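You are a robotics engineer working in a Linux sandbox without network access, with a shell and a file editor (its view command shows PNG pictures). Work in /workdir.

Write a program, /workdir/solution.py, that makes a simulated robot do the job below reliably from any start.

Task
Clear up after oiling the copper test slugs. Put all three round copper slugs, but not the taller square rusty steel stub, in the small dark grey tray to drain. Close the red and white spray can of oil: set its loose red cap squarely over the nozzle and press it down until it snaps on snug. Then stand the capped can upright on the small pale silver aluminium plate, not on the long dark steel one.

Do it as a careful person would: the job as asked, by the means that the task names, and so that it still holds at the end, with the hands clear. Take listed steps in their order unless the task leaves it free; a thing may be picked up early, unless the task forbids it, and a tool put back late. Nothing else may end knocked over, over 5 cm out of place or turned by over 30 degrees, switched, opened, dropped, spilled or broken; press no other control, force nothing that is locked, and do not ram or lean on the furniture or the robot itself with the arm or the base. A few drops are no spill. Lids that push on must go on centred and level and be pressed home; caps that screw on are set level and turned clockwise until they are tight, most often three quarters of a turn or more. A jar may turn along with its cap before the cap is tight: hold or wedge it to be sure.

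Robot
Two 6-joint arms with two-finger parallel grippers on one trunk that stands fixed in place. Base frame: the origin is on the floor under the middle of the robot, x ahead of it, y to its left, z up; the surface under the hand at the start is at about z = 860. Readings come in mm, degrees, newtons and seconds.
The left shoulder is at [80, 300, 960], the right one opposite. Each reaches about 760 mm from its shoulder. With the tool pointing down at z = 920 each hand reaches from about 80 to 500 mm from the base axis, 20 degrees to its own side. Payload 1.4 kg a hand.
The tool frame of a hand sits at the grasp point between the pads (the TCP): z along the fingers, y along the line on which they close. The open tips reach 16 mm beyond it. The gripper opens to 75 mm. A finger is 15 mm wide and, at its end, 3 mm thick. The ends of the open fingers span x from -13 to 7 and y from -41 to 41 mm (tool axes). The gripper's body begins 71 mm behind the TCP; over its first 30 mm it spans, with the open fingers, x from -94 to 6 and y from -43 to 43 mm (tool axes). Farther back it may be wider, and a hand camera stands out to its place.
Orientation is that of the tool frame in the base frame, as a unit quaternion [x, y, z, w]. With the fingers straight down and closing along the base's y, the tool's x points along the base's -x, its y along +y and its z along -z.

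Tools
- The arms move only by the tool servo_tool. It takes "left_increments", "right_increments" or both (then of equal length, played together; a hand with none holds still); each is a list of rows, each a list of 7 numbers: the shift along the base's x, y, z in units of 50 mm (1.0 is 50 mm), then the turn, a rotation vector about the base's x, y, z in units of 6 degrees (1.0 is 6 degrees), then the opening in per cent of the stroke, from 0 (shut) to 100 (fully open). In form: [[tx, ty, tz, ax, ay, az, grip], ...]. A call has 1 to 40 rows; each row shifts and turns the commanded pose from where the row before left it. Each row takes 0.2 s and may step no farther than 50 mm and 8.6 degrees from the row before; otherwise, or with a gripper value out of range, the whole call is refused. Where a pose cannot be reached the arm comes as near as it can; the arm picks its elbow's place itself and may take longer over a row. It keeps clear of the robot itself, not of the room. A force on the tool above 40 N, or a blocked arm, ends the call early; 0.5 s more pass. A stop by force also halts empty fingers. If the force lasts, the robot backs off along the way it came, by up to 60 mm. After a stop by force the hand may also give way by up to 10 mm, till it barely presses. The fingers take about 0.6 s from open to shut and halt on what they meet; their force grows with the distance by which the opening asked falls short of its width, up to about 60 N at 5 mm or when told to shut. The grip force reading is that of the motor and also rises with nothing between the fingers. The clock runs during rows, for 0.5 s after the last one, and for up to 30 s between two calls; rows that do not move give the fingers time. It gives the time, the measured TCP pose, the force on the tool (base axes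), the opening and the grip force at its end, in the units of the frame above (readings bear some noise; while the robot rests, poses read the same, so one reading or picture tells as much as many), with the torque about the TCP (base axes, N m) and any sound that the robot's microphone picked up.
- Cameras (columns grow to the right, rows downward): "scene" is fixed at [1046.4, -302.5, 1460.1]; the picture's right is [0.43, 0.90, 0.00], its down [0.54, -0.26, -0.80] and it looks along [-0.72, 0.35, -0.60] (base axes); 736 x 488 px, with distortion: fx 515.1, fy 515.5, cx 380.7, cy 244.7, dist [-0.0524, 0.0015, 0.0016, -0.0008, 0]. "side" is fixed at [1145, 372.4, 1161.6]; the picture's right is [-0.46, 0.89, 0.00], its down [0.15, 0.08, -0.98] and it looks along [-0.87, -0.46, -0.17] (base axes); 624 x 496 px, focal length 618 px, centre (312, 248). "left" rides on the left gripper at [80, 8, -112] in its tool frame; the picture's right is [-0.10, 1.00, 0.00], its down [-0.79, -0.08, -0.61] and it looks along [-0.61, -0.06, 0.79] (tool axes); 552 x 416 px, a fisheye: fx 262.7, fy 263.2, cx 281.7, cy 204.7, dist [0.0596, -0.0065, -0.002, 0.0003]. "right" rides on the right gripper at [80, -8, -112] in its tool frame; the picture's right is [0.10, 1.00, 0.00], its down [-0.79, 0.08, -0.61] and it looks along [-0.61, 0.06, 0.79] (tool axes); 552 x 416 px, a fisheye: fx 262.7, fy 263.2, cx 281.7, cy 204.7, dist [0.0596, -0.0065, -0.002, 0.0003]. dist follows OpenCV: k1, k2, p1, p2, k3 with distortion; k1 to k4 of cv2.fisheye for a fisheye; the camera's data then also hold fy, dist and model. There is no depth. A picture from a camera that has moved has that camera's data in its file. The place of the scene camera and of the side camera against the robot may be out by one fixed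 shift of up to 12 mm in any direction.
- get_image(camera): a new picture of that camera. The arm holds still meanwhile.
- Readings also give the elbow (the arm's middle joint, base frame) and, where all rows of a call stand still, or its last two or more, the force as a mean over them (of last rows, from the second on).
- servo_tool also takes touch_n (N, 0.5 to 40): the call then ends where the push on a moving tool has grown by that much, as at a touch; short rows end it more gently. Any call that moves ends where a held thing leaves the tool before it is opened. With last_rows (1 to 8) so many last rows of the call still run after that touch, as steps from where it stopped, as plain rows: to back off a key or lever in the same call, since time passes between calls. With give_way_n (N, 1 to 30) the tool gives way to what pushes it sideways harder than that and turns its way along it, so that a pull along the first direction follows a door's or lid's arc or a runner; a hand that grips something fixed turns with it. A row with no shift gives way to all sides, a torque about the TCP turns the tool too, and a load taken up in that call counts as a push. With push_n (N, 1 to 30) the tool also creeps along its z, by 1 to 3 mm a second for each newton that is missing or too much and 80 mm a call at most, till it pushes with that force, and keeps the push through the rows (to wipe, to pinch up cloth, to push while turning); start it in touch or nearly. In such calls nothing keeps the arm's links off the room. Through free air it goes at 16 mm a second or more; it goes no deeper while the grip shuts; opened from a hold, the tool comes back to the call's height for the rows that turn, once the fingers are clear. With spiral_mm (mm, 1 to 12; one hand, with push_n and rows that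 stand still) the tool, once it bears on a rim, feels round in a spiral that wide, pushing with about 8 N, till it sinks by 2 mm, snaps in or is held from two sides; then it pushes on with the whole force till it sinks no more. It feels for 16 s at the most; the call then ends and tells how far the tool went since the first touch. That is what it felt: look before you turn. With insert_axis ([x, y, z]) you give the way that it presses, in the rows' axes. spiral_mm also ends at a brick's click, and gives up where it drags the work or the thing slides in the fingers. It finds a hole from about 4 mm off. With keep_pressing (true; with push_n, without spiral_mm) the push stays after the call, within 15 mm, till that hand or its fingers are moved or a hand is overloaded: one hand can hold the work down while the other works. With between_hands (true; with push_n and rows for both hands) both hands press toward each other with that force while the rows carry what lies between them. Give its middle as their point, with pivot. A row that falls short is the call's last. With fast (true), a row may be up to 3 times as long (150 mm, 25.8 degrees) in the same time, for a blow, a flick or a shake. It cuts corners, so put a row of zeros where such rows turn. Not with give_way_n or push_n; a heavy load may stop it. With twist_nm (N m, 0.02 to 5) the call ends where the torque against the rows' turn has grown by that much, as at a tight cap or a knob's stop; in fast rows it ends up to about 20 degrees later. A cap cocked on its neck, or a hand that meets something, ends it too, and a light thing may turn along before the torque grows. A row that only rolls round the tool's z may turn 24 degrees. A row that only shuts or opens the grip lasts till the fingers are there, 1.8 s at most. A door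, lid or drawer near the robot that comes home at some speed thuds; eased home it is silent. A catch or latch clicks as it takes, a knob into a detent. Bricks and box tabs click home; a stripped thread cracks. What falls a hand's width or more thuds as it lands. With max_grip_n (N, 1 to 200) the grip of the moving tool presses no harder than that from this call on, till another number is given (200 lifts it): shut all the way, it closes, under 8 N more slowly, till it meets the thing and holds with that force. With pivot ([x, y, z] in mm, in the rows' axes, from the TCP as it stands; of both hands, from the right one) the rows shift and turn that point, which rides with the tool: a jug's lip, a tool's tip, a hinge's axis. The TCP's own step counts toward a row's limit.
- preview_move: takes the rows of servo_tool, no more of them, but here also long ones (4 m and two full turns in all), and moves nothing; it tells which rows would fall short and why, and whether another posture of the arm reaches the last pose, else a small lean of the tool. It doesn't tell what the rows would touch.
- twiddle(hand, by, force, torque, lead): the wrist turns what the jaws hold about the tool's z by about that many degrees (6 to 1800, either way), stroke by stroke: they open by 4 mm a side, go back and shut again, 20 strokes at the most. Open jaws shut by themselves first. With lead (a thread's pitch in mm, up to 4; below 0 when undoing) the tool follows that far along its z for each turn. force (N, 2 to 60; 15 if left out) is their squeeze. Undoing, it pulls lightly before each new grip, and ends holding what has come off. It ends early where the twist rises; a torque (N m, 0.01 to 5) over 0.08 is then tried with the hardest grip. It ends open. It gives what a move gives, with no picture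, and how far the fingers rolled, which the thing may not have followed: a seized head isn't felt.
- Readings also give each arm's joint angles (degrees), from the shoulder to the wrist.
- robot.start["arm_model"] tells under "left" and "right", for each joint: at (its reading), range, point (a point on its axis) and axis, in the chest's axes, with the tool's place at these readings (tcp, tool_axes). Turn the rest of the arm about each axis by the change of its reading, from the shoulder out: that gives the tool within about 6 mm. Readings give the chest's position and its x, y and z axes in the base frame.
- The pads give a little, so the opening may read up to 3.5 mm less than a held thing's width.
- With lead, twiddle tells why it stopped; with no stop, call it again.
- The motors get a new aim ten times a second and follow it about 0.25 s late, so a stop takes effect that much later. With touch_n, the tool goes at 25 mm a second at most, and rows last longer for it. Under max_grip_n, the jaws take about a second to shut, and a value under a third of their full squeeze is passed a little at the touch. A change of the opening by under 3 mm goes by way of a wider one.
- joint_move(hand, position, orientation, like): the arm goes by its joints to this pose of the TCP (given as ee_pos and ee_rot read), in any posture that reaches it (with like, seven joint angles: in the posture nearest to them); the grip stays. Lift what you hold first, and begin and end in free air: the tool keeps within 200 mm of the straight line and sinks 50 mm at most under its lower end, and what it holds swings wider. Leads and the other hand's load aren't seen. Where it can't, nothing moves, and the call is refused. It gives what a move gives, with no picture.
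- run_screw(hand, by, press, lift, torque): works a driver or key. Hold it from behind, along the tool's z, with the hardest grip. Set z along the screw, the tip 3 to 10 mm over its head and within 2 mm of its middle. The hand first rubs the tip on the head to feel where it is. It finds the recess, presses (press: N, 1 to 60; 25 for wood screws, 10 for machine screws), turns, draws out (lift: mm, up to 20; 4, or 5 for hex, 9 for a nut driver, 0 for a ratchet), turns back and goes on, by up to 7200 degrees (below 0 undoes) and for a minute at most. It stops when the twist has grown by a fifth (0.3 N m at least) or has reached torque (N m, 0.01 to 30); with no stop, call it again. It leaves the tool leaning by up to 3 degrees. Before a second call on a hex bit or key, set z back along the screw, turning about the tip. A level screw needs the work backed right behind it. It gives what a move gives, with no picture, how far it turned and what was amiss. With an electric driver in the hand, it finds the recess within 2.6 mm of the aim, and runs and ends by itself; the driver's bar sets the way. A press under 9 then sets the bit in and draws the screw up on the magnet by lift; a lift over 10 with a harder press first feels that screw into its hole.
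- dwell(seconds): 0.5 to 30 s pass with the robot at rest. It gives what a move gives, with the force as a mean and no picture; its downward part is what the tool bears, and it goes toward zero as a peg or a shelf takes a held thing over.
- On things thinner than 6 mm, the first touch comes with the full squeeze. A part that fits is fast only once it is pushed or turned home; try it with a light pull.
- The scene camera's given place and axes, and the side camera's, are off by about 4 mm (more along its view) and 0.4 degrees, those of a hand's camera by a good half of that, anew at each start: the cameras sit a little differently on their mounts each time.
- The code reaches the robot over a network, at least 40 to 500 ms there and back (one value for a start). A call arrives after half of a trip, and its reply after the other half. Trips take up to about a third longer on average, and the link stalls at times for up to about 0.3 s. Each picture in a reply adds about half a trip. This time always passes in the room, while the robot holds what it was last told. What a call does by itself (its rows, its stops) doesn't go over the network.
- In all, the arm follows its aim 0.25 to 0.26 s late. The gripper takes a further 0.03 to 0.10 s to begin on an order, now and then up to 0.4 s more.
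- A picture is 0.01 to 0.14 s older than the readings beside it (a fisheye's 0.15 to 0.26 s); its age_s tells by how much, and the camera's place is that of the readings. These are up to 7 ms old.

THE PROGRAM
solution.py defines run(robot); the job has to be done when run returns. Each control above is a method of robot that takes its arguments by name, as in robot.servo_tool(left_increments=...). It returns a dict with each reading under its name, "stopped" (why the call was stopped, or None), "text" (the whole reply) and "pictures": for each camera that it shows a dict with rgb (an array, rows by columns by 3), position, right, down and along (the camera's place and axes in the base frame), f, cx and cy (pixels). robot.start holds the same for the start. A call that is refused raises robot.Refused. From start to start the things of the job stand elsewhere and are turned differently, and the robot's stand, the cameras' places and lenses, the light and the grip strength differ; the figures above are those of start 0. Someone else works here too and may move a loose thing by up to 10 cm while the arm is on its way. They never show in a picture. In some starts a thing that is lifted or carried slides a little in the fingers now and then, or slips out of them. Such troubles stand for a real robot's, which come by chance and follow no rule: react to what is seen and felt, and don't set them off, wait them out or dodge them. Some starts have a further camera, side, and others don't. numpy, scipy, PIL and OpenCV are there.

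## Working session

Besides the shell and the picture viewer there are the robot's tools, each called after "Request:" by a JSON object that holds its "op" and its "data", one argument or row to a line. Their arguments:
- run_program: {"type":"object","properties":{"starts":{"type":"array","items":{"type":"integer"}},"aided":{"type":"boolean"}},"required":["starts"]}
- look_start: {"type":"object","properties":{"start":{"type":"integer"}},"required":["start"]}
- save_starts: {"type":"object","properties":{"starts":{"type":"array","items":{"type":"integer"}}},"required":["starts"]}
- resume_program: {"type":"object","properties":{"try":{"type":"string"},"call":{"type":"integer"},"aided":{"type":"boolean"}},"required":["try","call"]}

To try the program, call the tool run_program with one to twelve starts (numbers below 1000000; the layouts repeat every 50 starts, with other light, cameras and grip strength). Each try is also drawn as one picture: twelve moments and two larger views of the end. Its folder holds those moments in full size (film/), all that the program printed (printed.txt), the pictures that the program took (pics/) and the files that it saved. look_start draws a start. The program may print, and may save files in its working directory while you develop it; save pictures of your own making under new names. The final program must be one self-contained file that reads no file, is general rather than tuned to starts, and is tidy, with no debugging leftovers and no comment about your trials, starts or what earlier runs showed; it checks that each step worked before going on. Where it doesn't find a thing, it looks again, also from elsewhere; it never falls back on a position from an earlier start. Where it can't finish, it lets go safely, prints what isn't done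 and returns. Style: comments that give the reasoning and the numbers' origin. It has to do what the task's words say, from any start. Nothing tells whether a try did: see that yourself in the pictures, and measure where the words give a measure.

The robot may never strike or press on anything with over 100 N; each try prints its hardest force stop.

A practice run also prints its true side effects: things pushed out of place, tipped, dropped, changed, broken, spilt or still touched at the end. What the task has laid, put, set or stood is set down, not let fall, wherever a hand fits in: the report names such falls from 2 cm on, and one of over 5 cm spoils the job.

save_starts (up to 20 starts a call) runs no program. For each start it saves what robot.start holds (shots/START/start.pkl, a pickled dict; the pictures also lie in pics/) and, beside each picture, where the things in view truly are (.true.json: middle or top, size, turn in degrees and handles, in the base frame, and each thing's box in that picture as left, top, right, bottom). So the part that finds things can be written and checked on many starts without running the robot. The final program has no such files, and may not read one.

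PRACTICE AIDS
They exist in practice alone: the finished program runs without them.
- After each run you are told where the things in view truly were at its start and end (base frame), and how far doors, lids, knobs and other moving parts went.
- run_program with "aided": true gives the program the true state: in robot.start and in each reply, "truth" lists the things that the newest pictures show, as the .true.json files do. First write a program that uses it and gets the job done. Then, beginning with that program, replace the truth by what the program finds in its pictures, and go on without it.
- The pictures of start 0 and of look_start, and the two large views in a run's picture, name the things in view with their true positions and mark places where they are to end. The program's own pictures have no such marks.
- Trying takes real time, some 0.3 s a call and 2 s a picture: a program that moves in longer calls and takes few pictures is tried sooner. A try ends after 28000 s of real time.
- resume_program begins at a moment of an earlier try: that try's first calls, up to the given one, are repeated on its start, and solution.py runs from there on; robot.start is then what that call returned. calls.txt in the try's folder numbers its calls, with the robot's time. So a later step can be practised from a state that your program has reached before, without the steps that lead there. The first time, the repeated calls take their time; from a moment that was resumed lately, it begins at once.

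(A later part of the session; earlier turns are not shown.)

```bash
                cv2.circle(depth, tuple(pixels[i].tolist()), int(sizes[i]), float(ranges[i]), -1)
        self.depths[name] = depth

    def depth_without(self, thing):
        return np.minimum.reduce([d for name, d in self.depths.items() if name != thing.name])

    def visible(self, points, pixels, depth):
        u, v = (np.clip(pixels[..., i] / 2, 0, depth.shape[1 - i] - 1).astype(int) for i in (0, 1))
        return self.inside(pixels) & (norm(points - place(self.pose), axis=-1) < depth[v, u] + 5)

    def outlines(self, thing, most):
        """For each part: points along its outline, their outward normals in the picture,
        and (look, points) that ought to show that look's colour."""
        eye, pose, outlines = place(self.pose), thing.pose, []
        for look, hull in thing.shape.parts:
            hull = apply(pose, hull)
            middle = hull.mean(0)
            axes = np.linalg.svd((middle - eye)[None])[2]  # along and across the line of sight
            rays = (hull - eye) @ axes.T
            flat = 1000 * rays[:, 1:] / np.maximum(np.abs(rays[:, :1]), 1)
            corners = hull[cv2.convexHull(flat.astype(np.float32), returnPoints=False)[:, 0]]
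            corners = np.vstack([corners, corners[:1]])
            rays = (corners - eye) / norm(corners - eye, axis=1, keepdims=True)
            way = np.r_[0, np.cumsum(norm(np.diff(rays, axis=0), axis=1))] * self.focal[0]
            stops = np.linspace(0, way[-1], int(np.clip(way[-1] / 4, 20, most)), endpoint=False)
            stops = (stops + np.array([[-0.7], [0], [0.7]])) % way[-1]
            points = np.stack([np.interp(stops, way, corners[:, i]) for i in range(3)], -1)
            marks = [(look, np.vstack([middle + (points[1, ::3] - middle) * k for k in (0.4, 0.8)]))]
            if look == "label":
                # The dome hides the far half of the label's top edge; the near half shows.
                local, toward = apply(inv(pose), points), apply(inv(pose), eye[None])[0, :2]
                hidden = (local[1, :, 2] > LABEL_TOP - 0.01) & (local[1, :, :2] @ toward < 32.5 ** 2)
                local[:, hidden] *= [-1, -1, 1]
                points = apply(pose, local)
                front = lathe((32.5, 0))[::2]
                front = front[front[:, :2] @ toward > 18 * norm(toward)]
                marks = [("red", apply(pose, front + 10 * Z)),
                         (look, apply(pose, np.vstack([front + 70 * Z, front + 120 * Z])))]
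            before, pixels, after = self.project(points)
            normals = (after - before)[:, ::-1] * [1, -1]
            normals /= norm(normals, axis=1, keepdims=True) + 1e-9
            normals *= np.sign(np.sum(normals * (pixels - self.project(middle[None]))))
            outlines.append(Outline(look, points[1], normals, marks))
        return outlines

    def edge_strength(self, outline, pixels, blur):
        """From 0 to 1: whether an edge of the right kind and direction runs through the pixels."""
        plane, clear, either_way = EDGES[outline.look]
        if (plane, blur) not in self.slopes:
            smooth = cv2.GaussianBlur(self.planes[plane].astype(np.float32), (0, 0), blur)
            slope = np.dstack([cv2.Sobel(smooth, -1, 1, 0), cv2.Sobel(smooth, -1, 0, 1)]) / 8
            self.slopes[plane, blur] = slope * (2.5 * blur + 1)  # scaled to the step's height
        slope = sample(self.slopes[plane, blur], pixels)
        across = -np.sum(slope * outline.normals, -1)
        along = np.sum(slope * outline.normals[:, ::-1] * [1, -1], -1)
        step = np.maximum((np.abs(across) if either_way else across) - 1.5 * np.abs(along), 0)
        return step / (step + 0.5 * clear)

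    def likeness(self, thing, offsets, blur, depth):
        """For the thing shifted by each offset: how well it matches, and how much of it shows."""
        strengths, shown, colours = [], [], []
        for outline in self.outlines(thing, 40):
            points = outline.points + offsets[:, None]
            pixels = self.project(points)
            shown.append(self.visible(points, pixels, depth))
            strengths.append(self.edge_strength(outline, pixels, blur) * shown[-1])
            for look, marks in outline.marks:
                if len(marks):
                    points = marks + offsets[:, None]
                    pixels = self.project(points)
                    seen = self.visible(points, pixels, depth)
                    fits = sample(self.colours[look].astype(np.float32), pixels) * seen
                    colours.append((fits.sum(1) + 0.6) / (seen.sum(1) + 1))
        shown = np.hstack(shown).mean(1)
        return np.hstack(strengths).mean(1) / (shown + 1e-6) * np.prod(colours, 0), shown

    def find_edges(self, thing, reach):
        """Outline points, the pixels that each moves across the outline per mm of shift,
        and how many pixels outward the edge in the picture lies."""
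        depth, found = self.depth_without(thing), []
        offsets = np.arange(-reach, reach + 0.1, 0.25)
        for outline in self.outlines(thing, 120):
            plane, clear, either_way = EDGES[outline.look]
            points, normals = outline.points, outline.normals
            pixels = self.project(points)
            lines = pixels[:, None] + offsets[:, None] * normals[:, None]
            # Five lines side by side quieten the grain.
            steps = 0
            for aside in np.arange(-2, 3)[:, None, None] * normals[:, ::-1] * [1, -1]:
                inner, outer = (sample(self.planes[plane].astype(np.float32),
                                       lines + (aside + k * normals)[:, None]) for k in (-1, 1))
                steps = steps + (inner - outer) / 5
            steps = np.abs(steps) if either_way else steps
            peaks = np.zeros_like(steps)
            peaks[:, 1:-1] = steps[:, 1:-1] * (steps[:, 1:-1] >= np.maximum(steps[:, :-2], steps[:, 2:]))
            best = np.argmax(peaks * np.exp(-(offsets / reach) ** 2), 1)
            good = self.visible(points, pixels, depth) & (peaks[np.arange(len(best)), best] > 0.4 * clear)
            gains = np.stack([np.sum((self.project(points + axis) - pixels) * normals, 1)
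                              for axis in (X, Y, Z)], 1)
            found.append((points[good], gains[good], offsets[best][good]))
        return found

    def finger_offset(self, arm):
        """How far along the tool's y the open fingers lie from where the camera's data put them."""
        z = np.linspace(-22, 4, 14)
        shifts = grid(np.arange(-8, 8.1, 1), np.arange(-7, 7.1, 0.25), [0])
        steps = 0
        for side in (-1, 1):  # the pads' far edges stand dark against what lies beyond
            edge = np.c_[np.interp(z, FINGER[:, 0], FINGER[:, 1]), 0 * z + side * arm.opening / 2, z]
            inner, outer = (sample(self.planes["dark"].astype(np.float32), self.project(
                edge + shifts[:, None] + k * side * Y, self.mount)) for k in (0.8, -0.8))
            steps = steps + np.tanh((inner - outer) / 40).mean(1)
        return shifts[np.argmax(steps), 1]


E
cat > 4_scene.py <<'E'
# ---------------------------------------------------------------- what is where

WORK_LOW, WORK_HIGH = np.array([280.0, -500.0]), np.array([830.0, 480.0])  # what a hand can reach
FOUND = 0.25  # likeness from which a thing counts as seen
STANDING = np.array([1, 1, 0, 0, 0, 1.0])  # a thing on the bench can only slide and turn


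def resting_poses(shape, fallen):
    """The ways in which a thing can rest with its middle over the origin."""
    if shape.radius is None:
        yaws = np.arange(0, 90, 15) if shape is STUB else np.arange(0, 180, 7.5)
        return about(Z, yaws)
    lying = shift(shape.radius * Z) @ about(Y, 90) @ shift(-shape.half[2] * Z)
    yaws = np.arange(0, 180 if shape in (TALL_SLUG, SMALL_SLUG) else 360, 15)
    return [np.eye(4), *(about(Z, yaws) @ lying if fallen else [])]


class Scene:
    """Estimates of the hands, the fixed cameras and the things, with their joint covariance."""

    def __init__(self, robot):
        self.robot, self.random = robot, np.random.default_rng(0)
        self.arms = [Arm(robot, "left"), Arm(robot, "right")]
        self.cameras = {name: Body(name, camera_pose(picture))
                        for name, picture in robot.start["pictures"].items()
                        if name not in ("left", "right")}
        self.slugs = [Thing("tall slug", TALL_SLUG), Thing("first small slug", SMALL_SLUG),
                      Thing("second small slug", SMALL_SLUG)]
        self.cap, self.can, self.stub = Thing("cap", CAP), Thing("can", CAN), Thing("stub", STUB)
        self.tray, self.plate = Thing("tray", TRAY), Thing("plate", PLATE)
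        # The most striking come first, so that they mask the others in a search.
        self.things = [self.can, self.cap, *self.slugs, self.tray, self.stub, self.plate]
        bodies = [*self.arms, *self.cameras.values(), *self.things]
        self.slot = {body.name: slice(6 * i, 6 * i + 6) for i, body in enumerate(bodies)}
        self.covariance = np.zeros((6 * len(bodies),) * 2)
        # The errors that the task states for the hands and for the fixed cameras.
        for arm in self.arms:
            self.loosen(arm, [5, 5, 5, 3, 3, 3])
        for camera in self.cameras.values():
            self.loosen(camera, [6, 6, 6, 0.35, 0.35, 0.35])

    def loosen(self, body, spread, anew=False):
        slot = self.slot[body.name]
        if anew:
            self.covariance[slot, :] = self.covariance[:, slot] = 0
        self.covariance[slot, slot] += np.diag(np.square(spread))

    def known(self):
        return [thing for thing in self.things if thing.known]

    def standing(self):
        return [thing for thing in self.known() if thing.holder is None]

    def floor(self, point):
        """The height of what a thing rests on at a point."""
        for support, height in ((self.tray, TRAY_FLOOR), (self.plate, PLATE.height)):
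            if support.known and support.covers(point, 0):
                return BENCH + height
        return BENCH

    # ---- taking and fitting pictures

    def picture(self, name):
        picture = self.robot.get_image(camera=name)["pictures"][name]
        if name in self.cameras:
            return View(picture, self.cameras[name], np.eye(4))
        arm = next(arm for arm in self.arms if arm.name == name)
        # The reading's error changes with the posture: by about 10 mm and 1.5 degrees
        # across the bench, and a little with any move or load.
        step = difference(arm.seen_from, arm.reading)
        way = min(norm(step[:3]) + 4 * norm(step[3:]), 400)
        self.loosen(arm, np.repeat([0.7 + way / 50, 0.25 + way / 350], 3))
        arm.seen_from = arm.reading
        return View(picture, arm, arm.mount)

    def shade(self, view):
        view.depths = {}
        for thing in self.known():
            if thing is not self.plate:
                view.shade(thing.name, *thing.spheres())
        for arm in self.arms:
            own = view.body is arm
            spheres = [arm.finger_spheres(arm.pose, arm.opening), arm.other_spheres(arm.pose, not own)]
            points, radii = (np.concatenate(part) for part in zip(*spheres))
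            view.shade(arm.name, points, radii + (0 if own else 5))

    def align(self, view):
        """Bring a hand's picture within a few pixels, by trying poses as its covariance allows."""
        slot = self.slot[view.body.name]
        spread, best = self.covariance[slot, slot] + np.diag([4, 4, 4, 0.1, 0.1, 0.1]), np.zeros(6)
        outlines = []
        for thing in self.standing():
            depth = view.depth_without(thing)
            for outline in view.outlines(thing, 40):
                seen = view.visible(outline.points, view.project(outline.points), depth)
                if seen.any():
                    outlines.append(outline._replace(points=outline.points[seen],
                                                     normals=outline.normals[seen]))
        for scale, blur in ((1.5, 3), (0.5, 2), (0.2, 1)):
            steps = best + scale * self.random.multivariate_normal(np.zeros(6), spread, 1200)
            steps[0] = best
            poses = moved(view.body.pose, steps) @ view.mount
            scores = -0.5 * np.sum(steps @ inv(spread) * steps, 1)
            for outline in outlines:
                scores += view.edge_strength(outline, view.project(outline.points, poses), blur).sum(1)
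            best = steps[np.argmax(scores)]
        return best

    def fit(self, view, things):
        """An iterated Kalman update from the edges of these things in one picture."""
        bodies = [*self.arms, *self.cameras.values(), *self.known()]
        size = len(self.covariance)
        total = np.zeros(size)
        self.shade(view)
        if view.body in self.arms:
            step = self.align(view)
            total[self.slot[view.body.name]] = step
            view.body.pose = moved(view.body.pose, step)
            self.shade(view)
        for reach in (6, 4, 3, 2, 2):
            rows, misses, groups = [np.zeros((0, size))], [np.zeros(0)], []
            for thing in things:
                for points, gains, offsets in view.find_edges(thing, reach):
                    row = np.zeros((len(points), size))
                    for body, sign in ((thing, 1), (thing.holder, 1), (view.body, -1)):
                        if body is not None:
                            lever = np.radians(np.cross(points - place(body.pose), gains))
                            row[:, self.slot[body.name]] += sign * np.hstack([gains, lever])
                    groups += [len(rows)] * len(points)
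                    rows.append(row)
                    misses.append(offsets)
            rows, misses = np.vstack(rows), np.concatenate(misses)
            # Blur and shading move a whole outline in or out by about 0.4 pixel: one more
            # unknown for each outline.
            members = np.equal.outer(groups, np.unique(groups)).astype(float)
            rows = np.hstack([rows, members])
            prior = np.zeros((rows.shape[1],) * 2)
            prior[:size, :size] = self.covariance
            prior[size:, size:] = 0.4 ** 2 * np.eye(members.shape[1])
            done = np.r_[total, np.zeros(members.shape[1])]
            step = np.zeros(len(done))
            for _ in range(5):
                # Neighbouring points err alike, so each counts as if good to 1.3 pixels only;
                # points far off the rest count less still.
                weights = 1 / (1 + ((misses - rows @ step) / (reach / 3)) ** 2) / 1.3 ** 2
                posterior = prior @ inv(np.eye(len(done)) + (rows.T * weights) @ rows @ prior)
                step = posterior @ (rows.T * weights) @ (misses + rows @ done) - done
            for body in bodies:
                body.pose = moved(body.pose, step[self.slot[body.name]])
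            total += step[:size]
        posterior = posterior[:size, :size]
        self.covariance = (posterior + posterior.T) / 2

    # ---- searching

    def likeness(self, thing, views, depths, offsets, blur):
        """A match from 0 to 1 over all views, marked down where little of the thing shows."""
        sums = np.zeros((2, len(offsets)))
        for view, depth in zip(views, depths):
            match, shown = view.likeness(thing, offsets, blur + (view.body in self.arms), depth)
            sums += [match * shown, shown]
        return sums[0] / np.maximum(sums[1] + 0.05, 0.6), sums[1]

    def check(self, thing, views):
        depths = [view.depth_without(thing) for view in views]
        match, shown = self.likeness(thing, views, depths, np.zeros((1, 3)), 1)
        return match[0], shown[0]

    def search(self, thing, views, low, high, fallen=False):
        """The best match for the thing with its middle between two corners: (likeness, pose)."""
        depths = [view.depth_without(thing) for view in views]
        others = [other for other in self.standing() if other not in (thing, self.plate)]
        spacing = 6 if thing in (self.tray, self.plate) else 4
        low, high = np.maximum(low, WORK_LOW), np.minimum(high, WORK_HIGH)
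        spots = grid(np.arange(low[0], high[0], spacing), np.arange(low[1], high[1], spacing), [BENCH])
        # Skip the places that are taken, and those where no view shows the thing's colour.
        for other in others:
            spots = spots[other.distance(spots + 15 * Z) > min(thing.shape.half[:2]) - 6]
        look = thing.shape.parts[0][0]
        marks = spots + min(thing.shape.half[2], 20) * Z
        fits = np.zeros(len(spots), bool)
        for view in views:
            colour = cv2.dilate(view.colours["red" if look == "label" else look].astype(np.float32),
                                np.ones((5, 5) if look != "label" else (25, 25)))
            pixels = view.project(marks)
            fits |= view.inside(pixels) & (sample(colour, pixels[:, None])[:, 0] > 0.5)
        spots = spots[fits]
        # An outline hardly changes within a tile, so it is worked out once and shifted.
        tile = 70 if any(view.body in self.arms for view in views) else 160
        tiles = (spots[:, 0] // tile * 100 + spots[:, 1] // tile)
        candidates = []
        for key in np.unique(tiles):
            group = spots[tiles == key]
            middle = group.mean(0)
            for rest in resting_poses(thing.shape, fallen):
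                trial = thing.at(shift(middle) @ rest)
                matches = self.likeness(trial, views, depths, group - middle, 2)[0]
                candidates.append((matches.max(), shift(group[np.argmax(matches)]) @ rest))
        best = (0.0, None)
        offsets = grid(np.linspace(-1, 1, 9), np.linspace(-1, 1, 9), [0]) * spacing
        for _, pose in sorted(candidates, key=lambda candidate: -candidate[0])[:6]:
            if thing.shape.radius:
                pose = shift((self.floor(place(pose)) - BENCH) * Z) @ pose
            round_and_upright = thing.shape.radius and tilt_of(pose) < 45
            for yaw in [0] if round_and_upright else [-5, -2.5, 0, 2.5, 5]:
                trial = thing.at(moved(pose, [0, 0, 0, 0, 0, yaw]))
                matches = self.likeness(trial, views, depths, offsets, 1)[0]
                if matches.max() > best[0]:
                    best = (matches.max(), shift(offsets[np.argmax(matches)]) @ trial.pose)
        return best

    def put(self, thing, pose, spread=10):
        """Take a thing as resting at a pose, and forget where it was."""
        thing.holder, thing.doubted = None, False
        thing.pose = pose
        self.loosen(thing, STANDING * [spread, spread, 0, 0, 0, 5], anew=True)
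E
cd ..; cat > build.sh <<'E'
cat src/[0-9]_*.py > prog.py
E
sh build.sh; cat > t_detect.py <<'E'
import sys,time
from common import *
import prog; from prog import *
NAMES={'can':'penetrating oil can','cap':'lid','tall slug':'tall copper slug','tray':'offcut tray','stub':'rusty steel stub','plate':'aluminium coupon'}
class Fake:
    def __init__(s,d): s.start=d
    def get_image(s,camera): return s.start
def err(t,T):
    ns=[NAMES[t.name]] if t.name in NAMES else ['medium copper slug','short copper slug']
    return min((t.middle[:2]-T[n]['centre'][:2] for n in ns),key=norm)
def overlay(view,sc,scale=1):
    im=cv2.resize(view.rgb,None,fx=scale,fy=scale,interpolation=cv2.INTER_CUBIC)
    for t in sc.known():
        dp=view.depth_without(t)
        for o in view.outlines(t,120):
            uv=view.project(o.points)
            for p,v in zip(uv,view.visible(o.points,uv,dp)): cv2.circle(im,tuple(np.round(((p+.5)*scale-.5).clip(-999,9999)*16).astype(int)),10,(0,255,0) if v else (0,0,255),-1,cv2.LINE_AA,4)
    return im
def one(s,cams=('scene',)):
    sc=Scene(Fake(load(s)));T=truth(s); views=[sc.picture(c) for c in cams]; out=[];t0=time.time();bad=False
    for t in sc.things:
        for v in views: sc.shade(v)
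        m,pose=sc.search(t,views,WORK_LOW,WORK_HIGH)
        if m>0.1: sc.put(t,pose)
        out.append(m)
    for v in views: sc.fit(v,sc.known())
    E=np.array([err(t,T) if t.known else [999,999] for t in sc.things]); E=norm(E-np.median(E,0),axis=1)
    # best wrong match
    sec=[]
    for t in sc.things:
        if not t.known or 'small' in t.name: sec.append(0); continue
        ghost=t.at(t.pose); ghost.name='ghost'; sc.things.append(ghost)
        for v in views: sc.shade(v)
        pl=sc.plate; sc.plate=Thing('x',PLATE) if t is pl else pl
        if t is pl: [v.shade('ghost',*ghost.spheres()) for v in views]
        sec.append(sc.search(t,views,WORK_LOW,WORK_HIGH)[0] if SEC else 0); sc.things.pop(); sc.plate=pl
    for v in views: sc.shade(v)
    return s,out,E,sec,overlay(views[0],sc),time.time()-t0
SEC=len(sys.argv)>2
if __name__=='__main__':
    from multiprocessing import Pool
    S=eval(sys.argv[1]); R=Pool(2).map(one,S); ims=[]
    for s,out,E,sec,im,t in R:
        if E.max()>8 or min(out)<.35 or len(S)<8:
            print(s,' '.join('%.2f/%.0f'%(m,e) for m,e in zip(out,E)),'%.1fs'%t); cv2.putText(im,str(s),(5,25),0,.9,(255,255,0),2); ims.append(im)
    M=np.array([r[1] for r in R]);E=np.array([r[2] for r in R]);Q=np.array([r[3] for r in R]); np.set_printoptions(precision=2,suppress=True)
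    print('can cap tall s1 s2 tray stub plate'); print('match',np.percentile(M,[0,10,50],0)); print('err',np.percentile(E,[50,90],0)); print('second',np.percentile(Q,[50,90,100],0),np.mean([r[5] for r in R]))
    if ims: sheet(ims[:6],2,'../view/a.png')
E
export OMP_NUM_THREADS=1 OPENBLAS_NUM_THREADS=1; time python3 t_detect.py "range(6)"
```

```text
multiprocessing.pool.RemoteTraceback: 
"""
Traceback (most recent call last):
  File "/workdir/dev/t_detect.py", line 23, in one
    m,pose=sc.search(t,views,WORK_LOW,WORK_HIGH)
           ~~~~~~~~~^^^^^^^^^^^^^^^^^^^^^^^^^^^^
  File "/workdir/dev/prog.py", line 815, in search
    fits |= view.inside(pixels) & (sample(colour, pixels[:, None])[:, 0] > 0.5)
                                   ~~~~~~^^^^^^^^^^^^^^^^^^^^^^^^^
  File "/workdir/dev/prog.py", line 436, in sample
    values = cv2.remap(plane, flat, None, cv2.INTER_LINEAR, borderMode=cv2.BORDER_REPLICATE)
cv2.error: OpenCV(4.12.0) /io/opencv/modules/imgproc/src/imgwarp.cpp:1713: error: (-215:Assertion failed) dst.cols < SHRT_MAX && dst.rows < SHRT_MAX && src.cols < SHRT_MAX && src.rows < SHRT_MAX in function 'remap'

"""

The above exception was the direct cause of the following exception:

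Traceback (most recent call last):
  File "/workdir/dev/t_detect.py", line 42, in <module>
    S=eval(sys.argv[1]); R=Pool(2).map(one,S); ims=[]
                           ~~~~~~~~~~~^^^^^^^
cv2.error: OpenCV(4.12.0) /io/opencv/modules/imgproc/src/imgwarp.cpp:1713: error: (-215:Assertion failed) dst.cols < SHRT_MAX && dst.rows < SHRT_MAX && src.cols < SHRT_MAX && src.rows < SHRT_MAX in function 'remap'


real	0m0.686s
user	0m0.492s
sys	0m0.169s
```

```bash
cd /workdir/dev; ls -la . src; cat build.sh
```

```text
.:
total 156
drwxr-xr-x 3 agent agent  4096 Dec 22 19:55 .
drwxr-xr-x 8 agent agent  4096 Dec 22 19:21 ..
-rw-r--r-- 1 agent agent    29 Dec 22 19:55 build.sh
-rw-r--r-- 1 agent agent  2217 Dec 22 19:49 cols.py
-rw-r--r-- 1 agent agent   842 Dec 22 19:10 common.py
-rw-r--r-- 1 agent agent  1714 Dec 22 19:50 finger.py
-rw-r--r-- 1 agent agent  6493 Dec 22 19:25 fit0.py
-rw-r--r-- 1 agent agent 29629 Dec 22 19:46 fixedcams.pkl
-rw-r--r-- 1 agent agent  2247 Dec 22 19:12 geo.py
-rw-r--r-- 1 agent agent  1664 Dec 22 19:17 kin.py
-rw-r--r-- 1 agent agent   101 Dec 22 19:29 mk.sh
-rw-r--r-- 1 agent agent  1212 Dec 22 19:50 mount.py
-rw-r--r-- 1 agent agent  1438 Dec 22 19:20 probe1.py
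-rw-r--r-- 1 agent agent  1235 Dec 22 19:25 probe2.py
-rw-r--r-- 1 agent agent  1959 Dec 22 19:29 probe3.py
-rw-r--r-- 1 agent agent  2585 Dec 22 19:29 probelib.py
-rw-r--r-- 1 agent agent 42160 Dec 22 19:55 prog.py
-rw-r--r-- 1 agent agent  1746 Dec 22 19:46 shapes.py
drwxr-xr-x 2 agent agent  4096 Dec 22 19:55 src
-rw-r--r-- 1 agent agent  2717 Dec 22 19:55 t_detect.py

src:
total 56
drwxr-xr-x 2 agent agent  4096 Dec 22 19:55 .
drwxr-xr-x 3 agent agent  4096 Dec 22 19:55 ..
-rw-r--r-- 1 agent agent  8349 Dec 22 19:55 1_geometry.py
-rw-r--r-- 1 agent agent 10046 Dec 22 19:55 2_arm.py
-rw-r--r-- 1 agent agent 12178 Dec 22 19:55 3_view.py
-rw-r--r-- 1 agent agent 11587 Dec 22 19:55 4_scene.py
cat src/[0-9]_*.py > prog.py
```

```bash
cd /workdir/dev; cat src/1_geometry.py src/2_arm.py
```

```text
"""Clear up after oiling: the slugs go into the tray, the cap onto the can, the can onto the plate.

Three facts about the robot shape this program:

* A hand is truly some degrees and up to 15 mm away from where it is read.  So every
  picture is fitted to models of the things, and one Kalman filter corrects the hands,
  the fixed cameras and the things together (Scene).
* With the fingers straight down the arms reach neither the top of the can nor the far
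  half of the bench.  So the hands lean forward, and a search chooses the arm, lean and
  heading that keep the hand, its camera and the wrist clear of everything (Planner).
* The joints are soft, the wrist most of all.  So a weight is carried, and the cap is
  pressed, by commanding each joint ahead by its torque over its stiffness (Arm).

Units: mm, degrees, N.  Poses are 4 x 4 matrices in the base frame.
"""
import copy
from collections import namedtuple

import cv2
import numpy as np
from numpy.linalg import inv, norm
from scipy.spatial.transform import Rotation

# ---------------------------------------------------------------- poses

BENCH = 860.0  # height of the bench top, from the task
X, Y, Z = np.eye(3)


def shift(offset):
    offset = np.asarray(offset, float)
    pose = np.tile(np.eye(4), offset.shape[:-1] + (1, 1))
    pose[..., :3, 3] = offset
    return pose


def turn(rotvec):
    rotvec = np.asarray(rotvec, float)
    pose = np.tile(np.eye(4), rotvec.shape[:-1] + (1, 1))
    matrices = Rotation.from_rotvec(rotvec.reshape(-1, 3), degrees=True).as_matrix()
    pose[..., :3, :3] = matrices.reshape(rotvec.shape[:-1] + (3, 3))
    return pose


def about(axis, degrees):
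    return turn(np.multiply.outer(degrees, axis))


def place(pose):
    return pose[..., :3, 3]


def apply(pose, points):
    return points @ np.swapaxes(pose[..., :3, :3], -1, -2) + place(pose)[..., None, :]


def moved(pose, step):
    """The pose shifted by step[:3] and turned about its own origin by step[3:] (base axes)."""
    step = np.asarray(step, float)
    return shift(place(pose) + step[..., :3]) @ turn(step[..., 3:]) @ shift(-place(pose)) @ pose


def difference(start, end):
    """The step for which moved(start, step) is end."""
    rotation = Rotation.from_matrix(end[..., :3, :3] @ np.swapaxes(start[..., :3, :3], -1, -2))
    return np.concatenate([place(end) - place(start), rotation.as_rotvec(degrees=True)], -1)


def tool_pose(point, heading, lean):
    """Jaws closing level; the fingers lean from straight down toward the heading."""
    return shift(point) @ about(Z, heading) @ about(Y, 180 - np.asarray(lean, float))


def heading_of(pose):
    return np.degrees(np.arctan2(-pose[..., 0, 1], pose[..., 1, 1]))


def tilt_of(pose):
    return np.degrees(np.arccos(np.clip(pose[..., 2, 2], -1, 1)))


def grid(*axes):
    return np.stack(np.meshgrid(*axes, indexing="ij"), -1).reshape(-1, len(axes)).astype(float)


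def ramp(value, zero, one):
    return np.clip((value - zero) / (one - zero), 0, 1)


# ---------------------------------------------------------------- the things


def lathe(*profile):
    """Points on the rings (radius, height) of a round thing."""
    angle = np.radians(np.arange(0, 360, 5))
    return np.concatenate([np.c_[r * np.cos(angle), r * np.sin(angle), 0 * angle + z]
                           for r, z in profile])


def rounded(radius, foot, top, fillet):
    """A cylinder with a rounded top edge."""
    return lathe((radius, foot), *[(radius - fillet + fillet * np.cos(a),
                                    top - fillet + fillet * np.sin(a))
                                   for a in np.radians([0, 22, 45, 68, 90])])


def block(corner, *levels):
    """Points on the round-cornered rectangles (length, width, height) of a square thing."""
    angle = np.radians(np.arange(7.5, 360, 15))
    way = np.c_[np.cos(angle), np.sin(angle)]
    return np.concatenate([np.c_[np.sign(way) * (np.array([a, b]) / 2 - corner) + corner * way,
                                 0 * angle + z] for a, b, z in levels])


class Shape:
    """A model with its origin under its middle.  Parts are (look, points of a convex hull)."""

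    def __init__(self, size, parts, weight=0.0, wall=0.0):
        self.radius = size[0] / 2 if len(size) == 2 else None  # None for square things
        self.half = np.array([size[0], size[-2], size[-1]]) / 2
        self.height, self.parts, self.weight, self.wall = size[-1], parts, weight, wall
        # Points all over the surface, 5 to 7 mm apart, for masks and for clearances.
        counts = np.ceil(self.half / 3.5).astype(int) + 1
        points = grid(*[np.linspace(-h, h, n) for h, n in zip(self.half, counts)])
        points[:, 2] += self.half[2]
        reach = np.maximum(norm(points[:, :2], axis=1, keepdims=True), 1e-9)
        if self.radius:
            points[:, :2] *= np.minimum(1, self.radius / reach)
        self.skin = points[np.abs(self.distance(points)) < 1]

    def distance(self, points):
        """Signed distance to the solid; for a tray, to its walls."""
        if self.radius:
            side = np.hypot(points[..., 0], points[..., 1]) - self.radius
        else:
            a, b = np.abs(points[..., 0]) - self.half[0], np.abs(points[..., 1]) - self.half[1]
            side = np.hypot(np.maximum(a, 0), np.maximum(b, 0)) + np.minimum(np.maximum(a, b), 0)
        if self.wall:
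            side = np.maximum(side, -side - self.wall)
        end = np.abs(points[..., 2] - self.half[2]) - self.half[2]
        return (np.hypot(np.maximum(side, 0), np.maximum(end, 0))
                + np.minimum(np.maximum(side, end), 0))


def slug_shape(diameter, height):
    # Solid copper weighs 8.96 g/ccm; the edges are rounded by about 2 mm.
    weight = np.pi * diameter ** 2 / 4 * height * 8.96e-6 * 9.81
    return Shape((diameter, height), [("copper", rounded(diameter / 2 - 0.3, 0.8, height, 2))],
                 weight)


# Sizes as measured on the things.  The two small slugs are 30 and 34 mm tall, which the
# fixed cameras can hardly tell apart, so one model serves for both.
TALL_SLUG, SMALL_SLUG = slug_shape(34, 58), slug_shape(29, 32)
LABEL_FOOT, LABEL_TOP = 4.0, 126.5  # the can's label; a red band runs round its lowest 13 mm
CAP_SEAT = 130.0  # height of the cap's rim on the can when it is home
LABEL = ("label", lathe((32.5, LABEL_FOOT), (32.5, LABEL_TOP)))
CAP = Shape((66, 46), [("red", rounded(32.5, 0, 45.5, 5))], 0.2)
CAN = Shape((66, 162), [LABEL], 2.5)
CAPPED_CAN = Shape((66, 176), [LABEL, ("red", CAP.parts[0][1] + CAP_SEAT * Z)], 2.7)
STUB = Shape((32, 32, 112), [("rust", block(1, (31.5, 31.5, 0), (31.5, 31.5, 112)))])
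TRAY = Shape((160, 120, 35), [("tray", block(9, (151, 111, 0), (158.5, 118.5, 35)))], wall=5)
PLATE = Shape((150, 100, 4), [("plate", block(0.1, (150, 100, 0), (150, 100, 4)))])
TRAY_FLOOR = 2.0


class Body:
    """Anything whose pose is estimated.  A held thing's pose is kept relative to the hand."""

    def __init__(self, name, pose=None):
        self.name, self.local, self.holder = name, pose, None

    @property
    def pose(self):
        return self.local if self.holder is None else self.holder.pose @ self.local

    @pose.setter
    def pose(self, pose):
        self.local = pose if self.holder is None else inv(self.holder.pose) @ pose


class Thing(Body):
    def __init__(self, name, shape):
        super().__init__(name)
        self.shape = shape
        self.doubted = False  # the newest pictures show its place, but not the thing

    @property
    def known(self):
        return self.local is not None

    @property
    def middle(self):
        return place(self.pose) + self.shape.half[2] * self.pose[:3, 2]

    def at(self, pose):
        """A copy that stands elsewhere."""
        other = copy.copy(self)
        other.holder, other.local = None, pose
        return other

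    def distance(self, points):
        return self.shape.distance((points - place(self.pose)) @ self.pose[:3, :3])

    def covers(self, point, margin):
        """Whether a point lies over this square thing, at least margin inside its edge."""
        local = (point - place(self.pose)) @ self.pose[:3, :3]
        return np.all(np.abs(local[..., :2]) < self.shape.half[:2] - margin, -1)

    def spheres(self):
        return apply(self.pose, self.shape.skin), np.full(len(self.shape.skin), 4.0)


# ---------------------------------------------------------------- the arms

# The chain as robot.start["arm_model"] gives it, with angles counted from a straight, upright
# arm: base yaw, shoulder, elbow, wrist pitch, wrist yaw, roll.
SHOULDER_OUT, UPPER_ARM, FOREARM, WRIST = 20.0, 264.0, 252.2, 74.0
WRIST_TO_TCP = np.array([44.0, 0.0, 166.5])
JOINT_AXES = np.array([Z, Y, Y, Y, X, Z])
# The joints' ranges less 4 degrees.  The elbow stays bent, as a straight one jerks.
JOINT_LOW = np.array([-140, -84, 14, -70, -84, -114])
JOINT_HIGH = np.array([140, 114, 157, 98, 84, 114])
STIFFNESS = np.array([80, 80, 80, 10, 10, 10])  # N m/rad: read force against joint lag
FULL_OPENING = 75.0

# A finger as the hand camera shows it: tool z, x of its far edge, thickness.  The near edge
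# runs straight along x = 7.
FINGER = np.array([[15, -6, 3], [12, -8.3, 3], [0, -17.5, 5], [-10, -23.5, 7.2], [-20, -30, 10.8],
                   [-30, -36.5, 14.8], [-50, -55, 23.3], [-71, -85, 24]])[::-1]


def finger_spheres():
    """Spheres (x, y, z, r) that fill one finger and touch its pad at y = 0."""
    spheres, z = [], 13.0
    while z > -72:
        far, thickness = (np.interp(z, FINGER[:, 0], FINGER[:, i]) for i in (1, 2))
        r = max(thickness / 2, 2.5)
        count = int((7 - far - 2 * r) / (1.4 * r)) + 2
        spheres += [(x, r, z, r) for x in np.linspace(7 - r, far + r, count)]
        z -= 1.3 * r
    return np.array(spheres)


def rod(start, end, radius, count):
    return np.c_[np.linspace(start, end, count), np.full(count, radius)]


FINGER_SPHERES = finger_spheres()
# The gripper's body as the task gives it, and the motor behind it as the pictures show it.
BODY_SPHERES = np.vstack([np.c_[grid(np.linspace(-80, -8, 5), np.linspace(-32, 32, 5), [-86]),
                                np.full(25, 16)], rod([-44, 0, -120], [-44, 0, -166], 32, 3)])
# Upper arm, forearm and wrist link, each in the frame of the joint before it.
LINK_SPHERES = {1: rod(-60 * Z, UPPER_ARM * Z, 50, 9), 2: rod(-25 * X, FOREARM * Z, 42, 9),
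                3: np.vstack([rod(0 * Z, WRIST * Z, 38, 3), [-45, 0, WRIST, 40]])}


class Interrupted(Exception):
    """The robot ended a move early."""


class Arm(Body):
    """One arm.  Its pose is the estimate of where the tool truly is."""

    def __init__(self, robot, name):
        super().__init__(name)
        self.robot, self.side = robot, 1 if name == "left" else -1
        self.base = np.array([60.0, 300.0 * self.side, 960.0])
        self.reply = robot.start
        self.reading = self.command = self.aim = self.pose = self.read_pose()
        self.seen_from = self.reading  # the reading at the last picture
        self.mount = inv(self.reading) @ camera_pose(robot.start["pictures"][name])
        self.grip = self.opening / FULL_OPENING * 100
        self.push = 0.0  # the upward force that the command is ahead by
        self.trim = np.zeros(3)  # level offset of the command that makes up for friction
        self.held = None
        self.sounds = []

    def read_pose(self):
        rotation = Rotation.from_quat(self.reply[self.name + "_ee_rot"])
        return shift(self.reply[self.name + "_ee_pos"]) @ turn(rotation.as_rotvec(degrees=True))

    @property
    def opening(self):
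        return self.reply[self.name + "_opening"]

    # ---- kinematics

    def joints(self, poses):
        """Joint angles for tool poses, and how many degrees they stay inside their ranges."""
        wrist = place(poses) - poses[..., :3, :3] @ WRIST_TO_TCP - self.base
        yaw = np.arctan2(wrist[..., 1], wrist[..., 0])
        axes = about(Z, -np.degrees(yaw)) @ poses
        pitch = np.arctan2(axes[..., 0, 2], axes[..., 2, 2]) % (2 * np.pi)
        out = np.hypot(wrist[..., 0], wrist[..., 1]) - SHOULDER_OUT - WRIST * np.sin(pitch)
        up = wrist[..., 2] - WRIST * np.cos(pitch)
        cosine = (out ** 2 + up ** 2 - UPPER_ARM ** 2 - FOREARM ** 2) / (2 * UPPER_ARM * FOREARM)
        elbow = np.arccos(np.clip(cosine, -1, 1))
        shoulder = np.arctan2(out, up) - np.arctan2(FOREARM * np.sin(elbow),
                                                    UPPER_ARM + FOREARM * np.cos(elbow))
        angles = np.degrees(np.stack([yaw, shoulder, elbow, pitch - shoulder - elbow,
                                      -np.arcsin(np.clip(axes[..., 1, 2], -1, 1)),
                                      np.arctan2(axes[..., 1, 0], axes[..., 1, 1])], -1))
        return angles, np.minimum(angles - JOINT_LOW, JOINT_HIGH - angles).min(-1)

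    def frames(self, angles):
        """The frames of the six joints, and last that of the tool."""
        offsets = [self.base, SHOULDER_OUT * X, UPPER_ARM * Z, FOREARM * Z, WRIST * Z, 0 * Z]
        frames = [np.eye(4)]
        for i, offset in enumerate(offsets):
            frames.append(frames[-1] @ shift(offset) @ about(JOINT_AXES[i], angles[..., i]))
        return frames[1:] + [frames[-1] @ shift(WRIST_TO_TCP)]

    def pushing(self, pose, force):
        """The command under which the tool stays at the pose and pushes upward with the force.

        Merely aiming lower would bend the soft wrist alone, and so shove the tool forward.
        """
        angles = self.joints(pose)[0]
        *joints, tool = self.frames(angles)
        levers = np.array([np.cross(frame[:3, :3] @ axis, place(tool) - place(frame))[2] / 1000
                           for frame, axis in zip(joints, JOINT_AXES)])
        return pose @ inv(tool) @ self.frames(angles + np.degrees(levers * force / STIFFNESS))[-1]

    def finger_spheres(self, poses, opening):
        one = FINGER_SPHERES[:, :3] + opening / 2 * Y
        return apply(poses, np.vstack([one, one * [1, -1, 1]])), np.tile(FINGER_SPHERES[:, 3], 2)

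    def other_spheres(self, poses, camera=True):
        """The gripper's body, the links and the hand camera: a 22 mm cube on a rod."""
        hand = BODY_SPHERES
        if camera:
            middle = place(self.mount) - 10 * self.mount[:3, 2]
            hand = np.vstack([hand, rod([-15, 0, -128], middle, 7, 10), [*middle, 17]])
        frames = self.frames(self.joints(poses)[0])
        groups = [(poses, hand)] + [(frames[i], link) for i, link in LINK_SPHERES.items()]
        return (np.concatenate([apply(frame, group[:, :3]) for frame, group in groups], -2),
                np.concatenate([group[:, 3] for _, group in groups]))

    # ---- motion

    def to_reading(self, poses):
        """What the arm will read when the tool is truly at these poses."""
        return poses @ inv(self.pose) @ self.reading

    def note(self, reply):
        self.reply = reply
        reading = self.read_pose()
        self.pose, self.reading = self.pose @ inv(self.reading) @ reading, reading
        if reply.get("heard"):
            self.sounds.append(str(reply["heard"]))

    def send(self, commands, rest, **options):
        """Play command poses, one a row, and then some rows at rest."""
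        rows, last = [], self.command
        for command in commands:
            step = difference(last, command)
            # A row may step 50 mm and 8.6 degrees, given in units of 50 mm and 6 degrees.
            count = int(max(norm(step[:3]) / 48, norm(step[3:]) / 8)) + 1
            rows += [[*(step[:3] / 50 / count), *(step[3:] / 6 / count), self.grip]] * count
            last = command
        rows += [[0.0] * 6 + [self.grip]] * rest
        for first in range(0, len(rows), 40):
            part = [[float(value) for value in row] for row in rows[first:first + 40]]
            self.note(self.robot.servo_tool(**{self.name + "_increments": part}, **options))
            if self.reply["stopped"]:
                # After a stop the robot takes the measured pose as its command.
                self.command = self.aim = self.reading
                self.push, self.trim = 0.0, np.zeros(3)
                raise Interrupted(self.reply["stopped"])
        self.command = last

    def go(self, poses, speed=150.0, push=None, rest=1):
        """Take the true tool through the poses in straight lines, easing in and out.

        The upward push changes evenly on the way to the one given.
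        """
        aims, knots = [self.aim, *self.to_reading(np.reshape(poses, (-1, 4, 4)))], [0.0]
        steps = [difference(a, b) for a, b in zip(aims, aims[1:])]
        push = self.push if push is None else push
        for step in steps:  # a degree counts as 5 mm, the way that the wrist goes with it
            knots.append(knots[-1] + max(norm(step[:3]), 5 * norm(step[3:]), 1e-6))
        if knots[-1] > 100:  # a trim holds only near where it was found
            self.trim = np.zeros(3)
        # Rows last 0.2 s; easing makes the fastest of them 1.5 times the mean.
        count = int(max(1.5 * knots[-1] / (0.2 * speed), abs(push - self.push) / 1.5)) + 1
        commands = []
        for share in np.arange(1, count + 1) / count:
            way = knots[-1] * share ** 2 * (3 - 2 * share)
            i = min(np.searchsorted(knots, way), len(steps)) - 1
            aim = moved(aims[i], steps[i] * (way - knots[i]) / (knots[i + 1] - knots[i]))
            commands.append(shift(self.trim) @ self.pushing(aim, self.push + share * (push - self.push)))
        self.send(commands, rest)
        self.aim, self.push = aims[-1], push

    @property
    def target(self):
        """The true pose that the arm was last sent to."""
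        return self.aim @ inv(self.reading) @ self.pose

    def centre(self, tolerance=1.0):
        """Work off the level part of the lag that friction leaves.

        The height is left alone: the shoulder sticks and slips by about 6 mm either way.
        """
        for _ in range(3):
            lag = (place(self.aim) - place(self.reading)) * [1, 1, 0]
            if norm(lag) < tolerance:
                break
            self.trim = np.clip(self.trim + 0.8 * lag, -8, 8)
            self.go(self.target)

    def set_opening(self, width, **options):
        self.grip = float(np.clip(width / FULL_OPENING * 100, 0, 100))
        self.send([], 5, **options)
```

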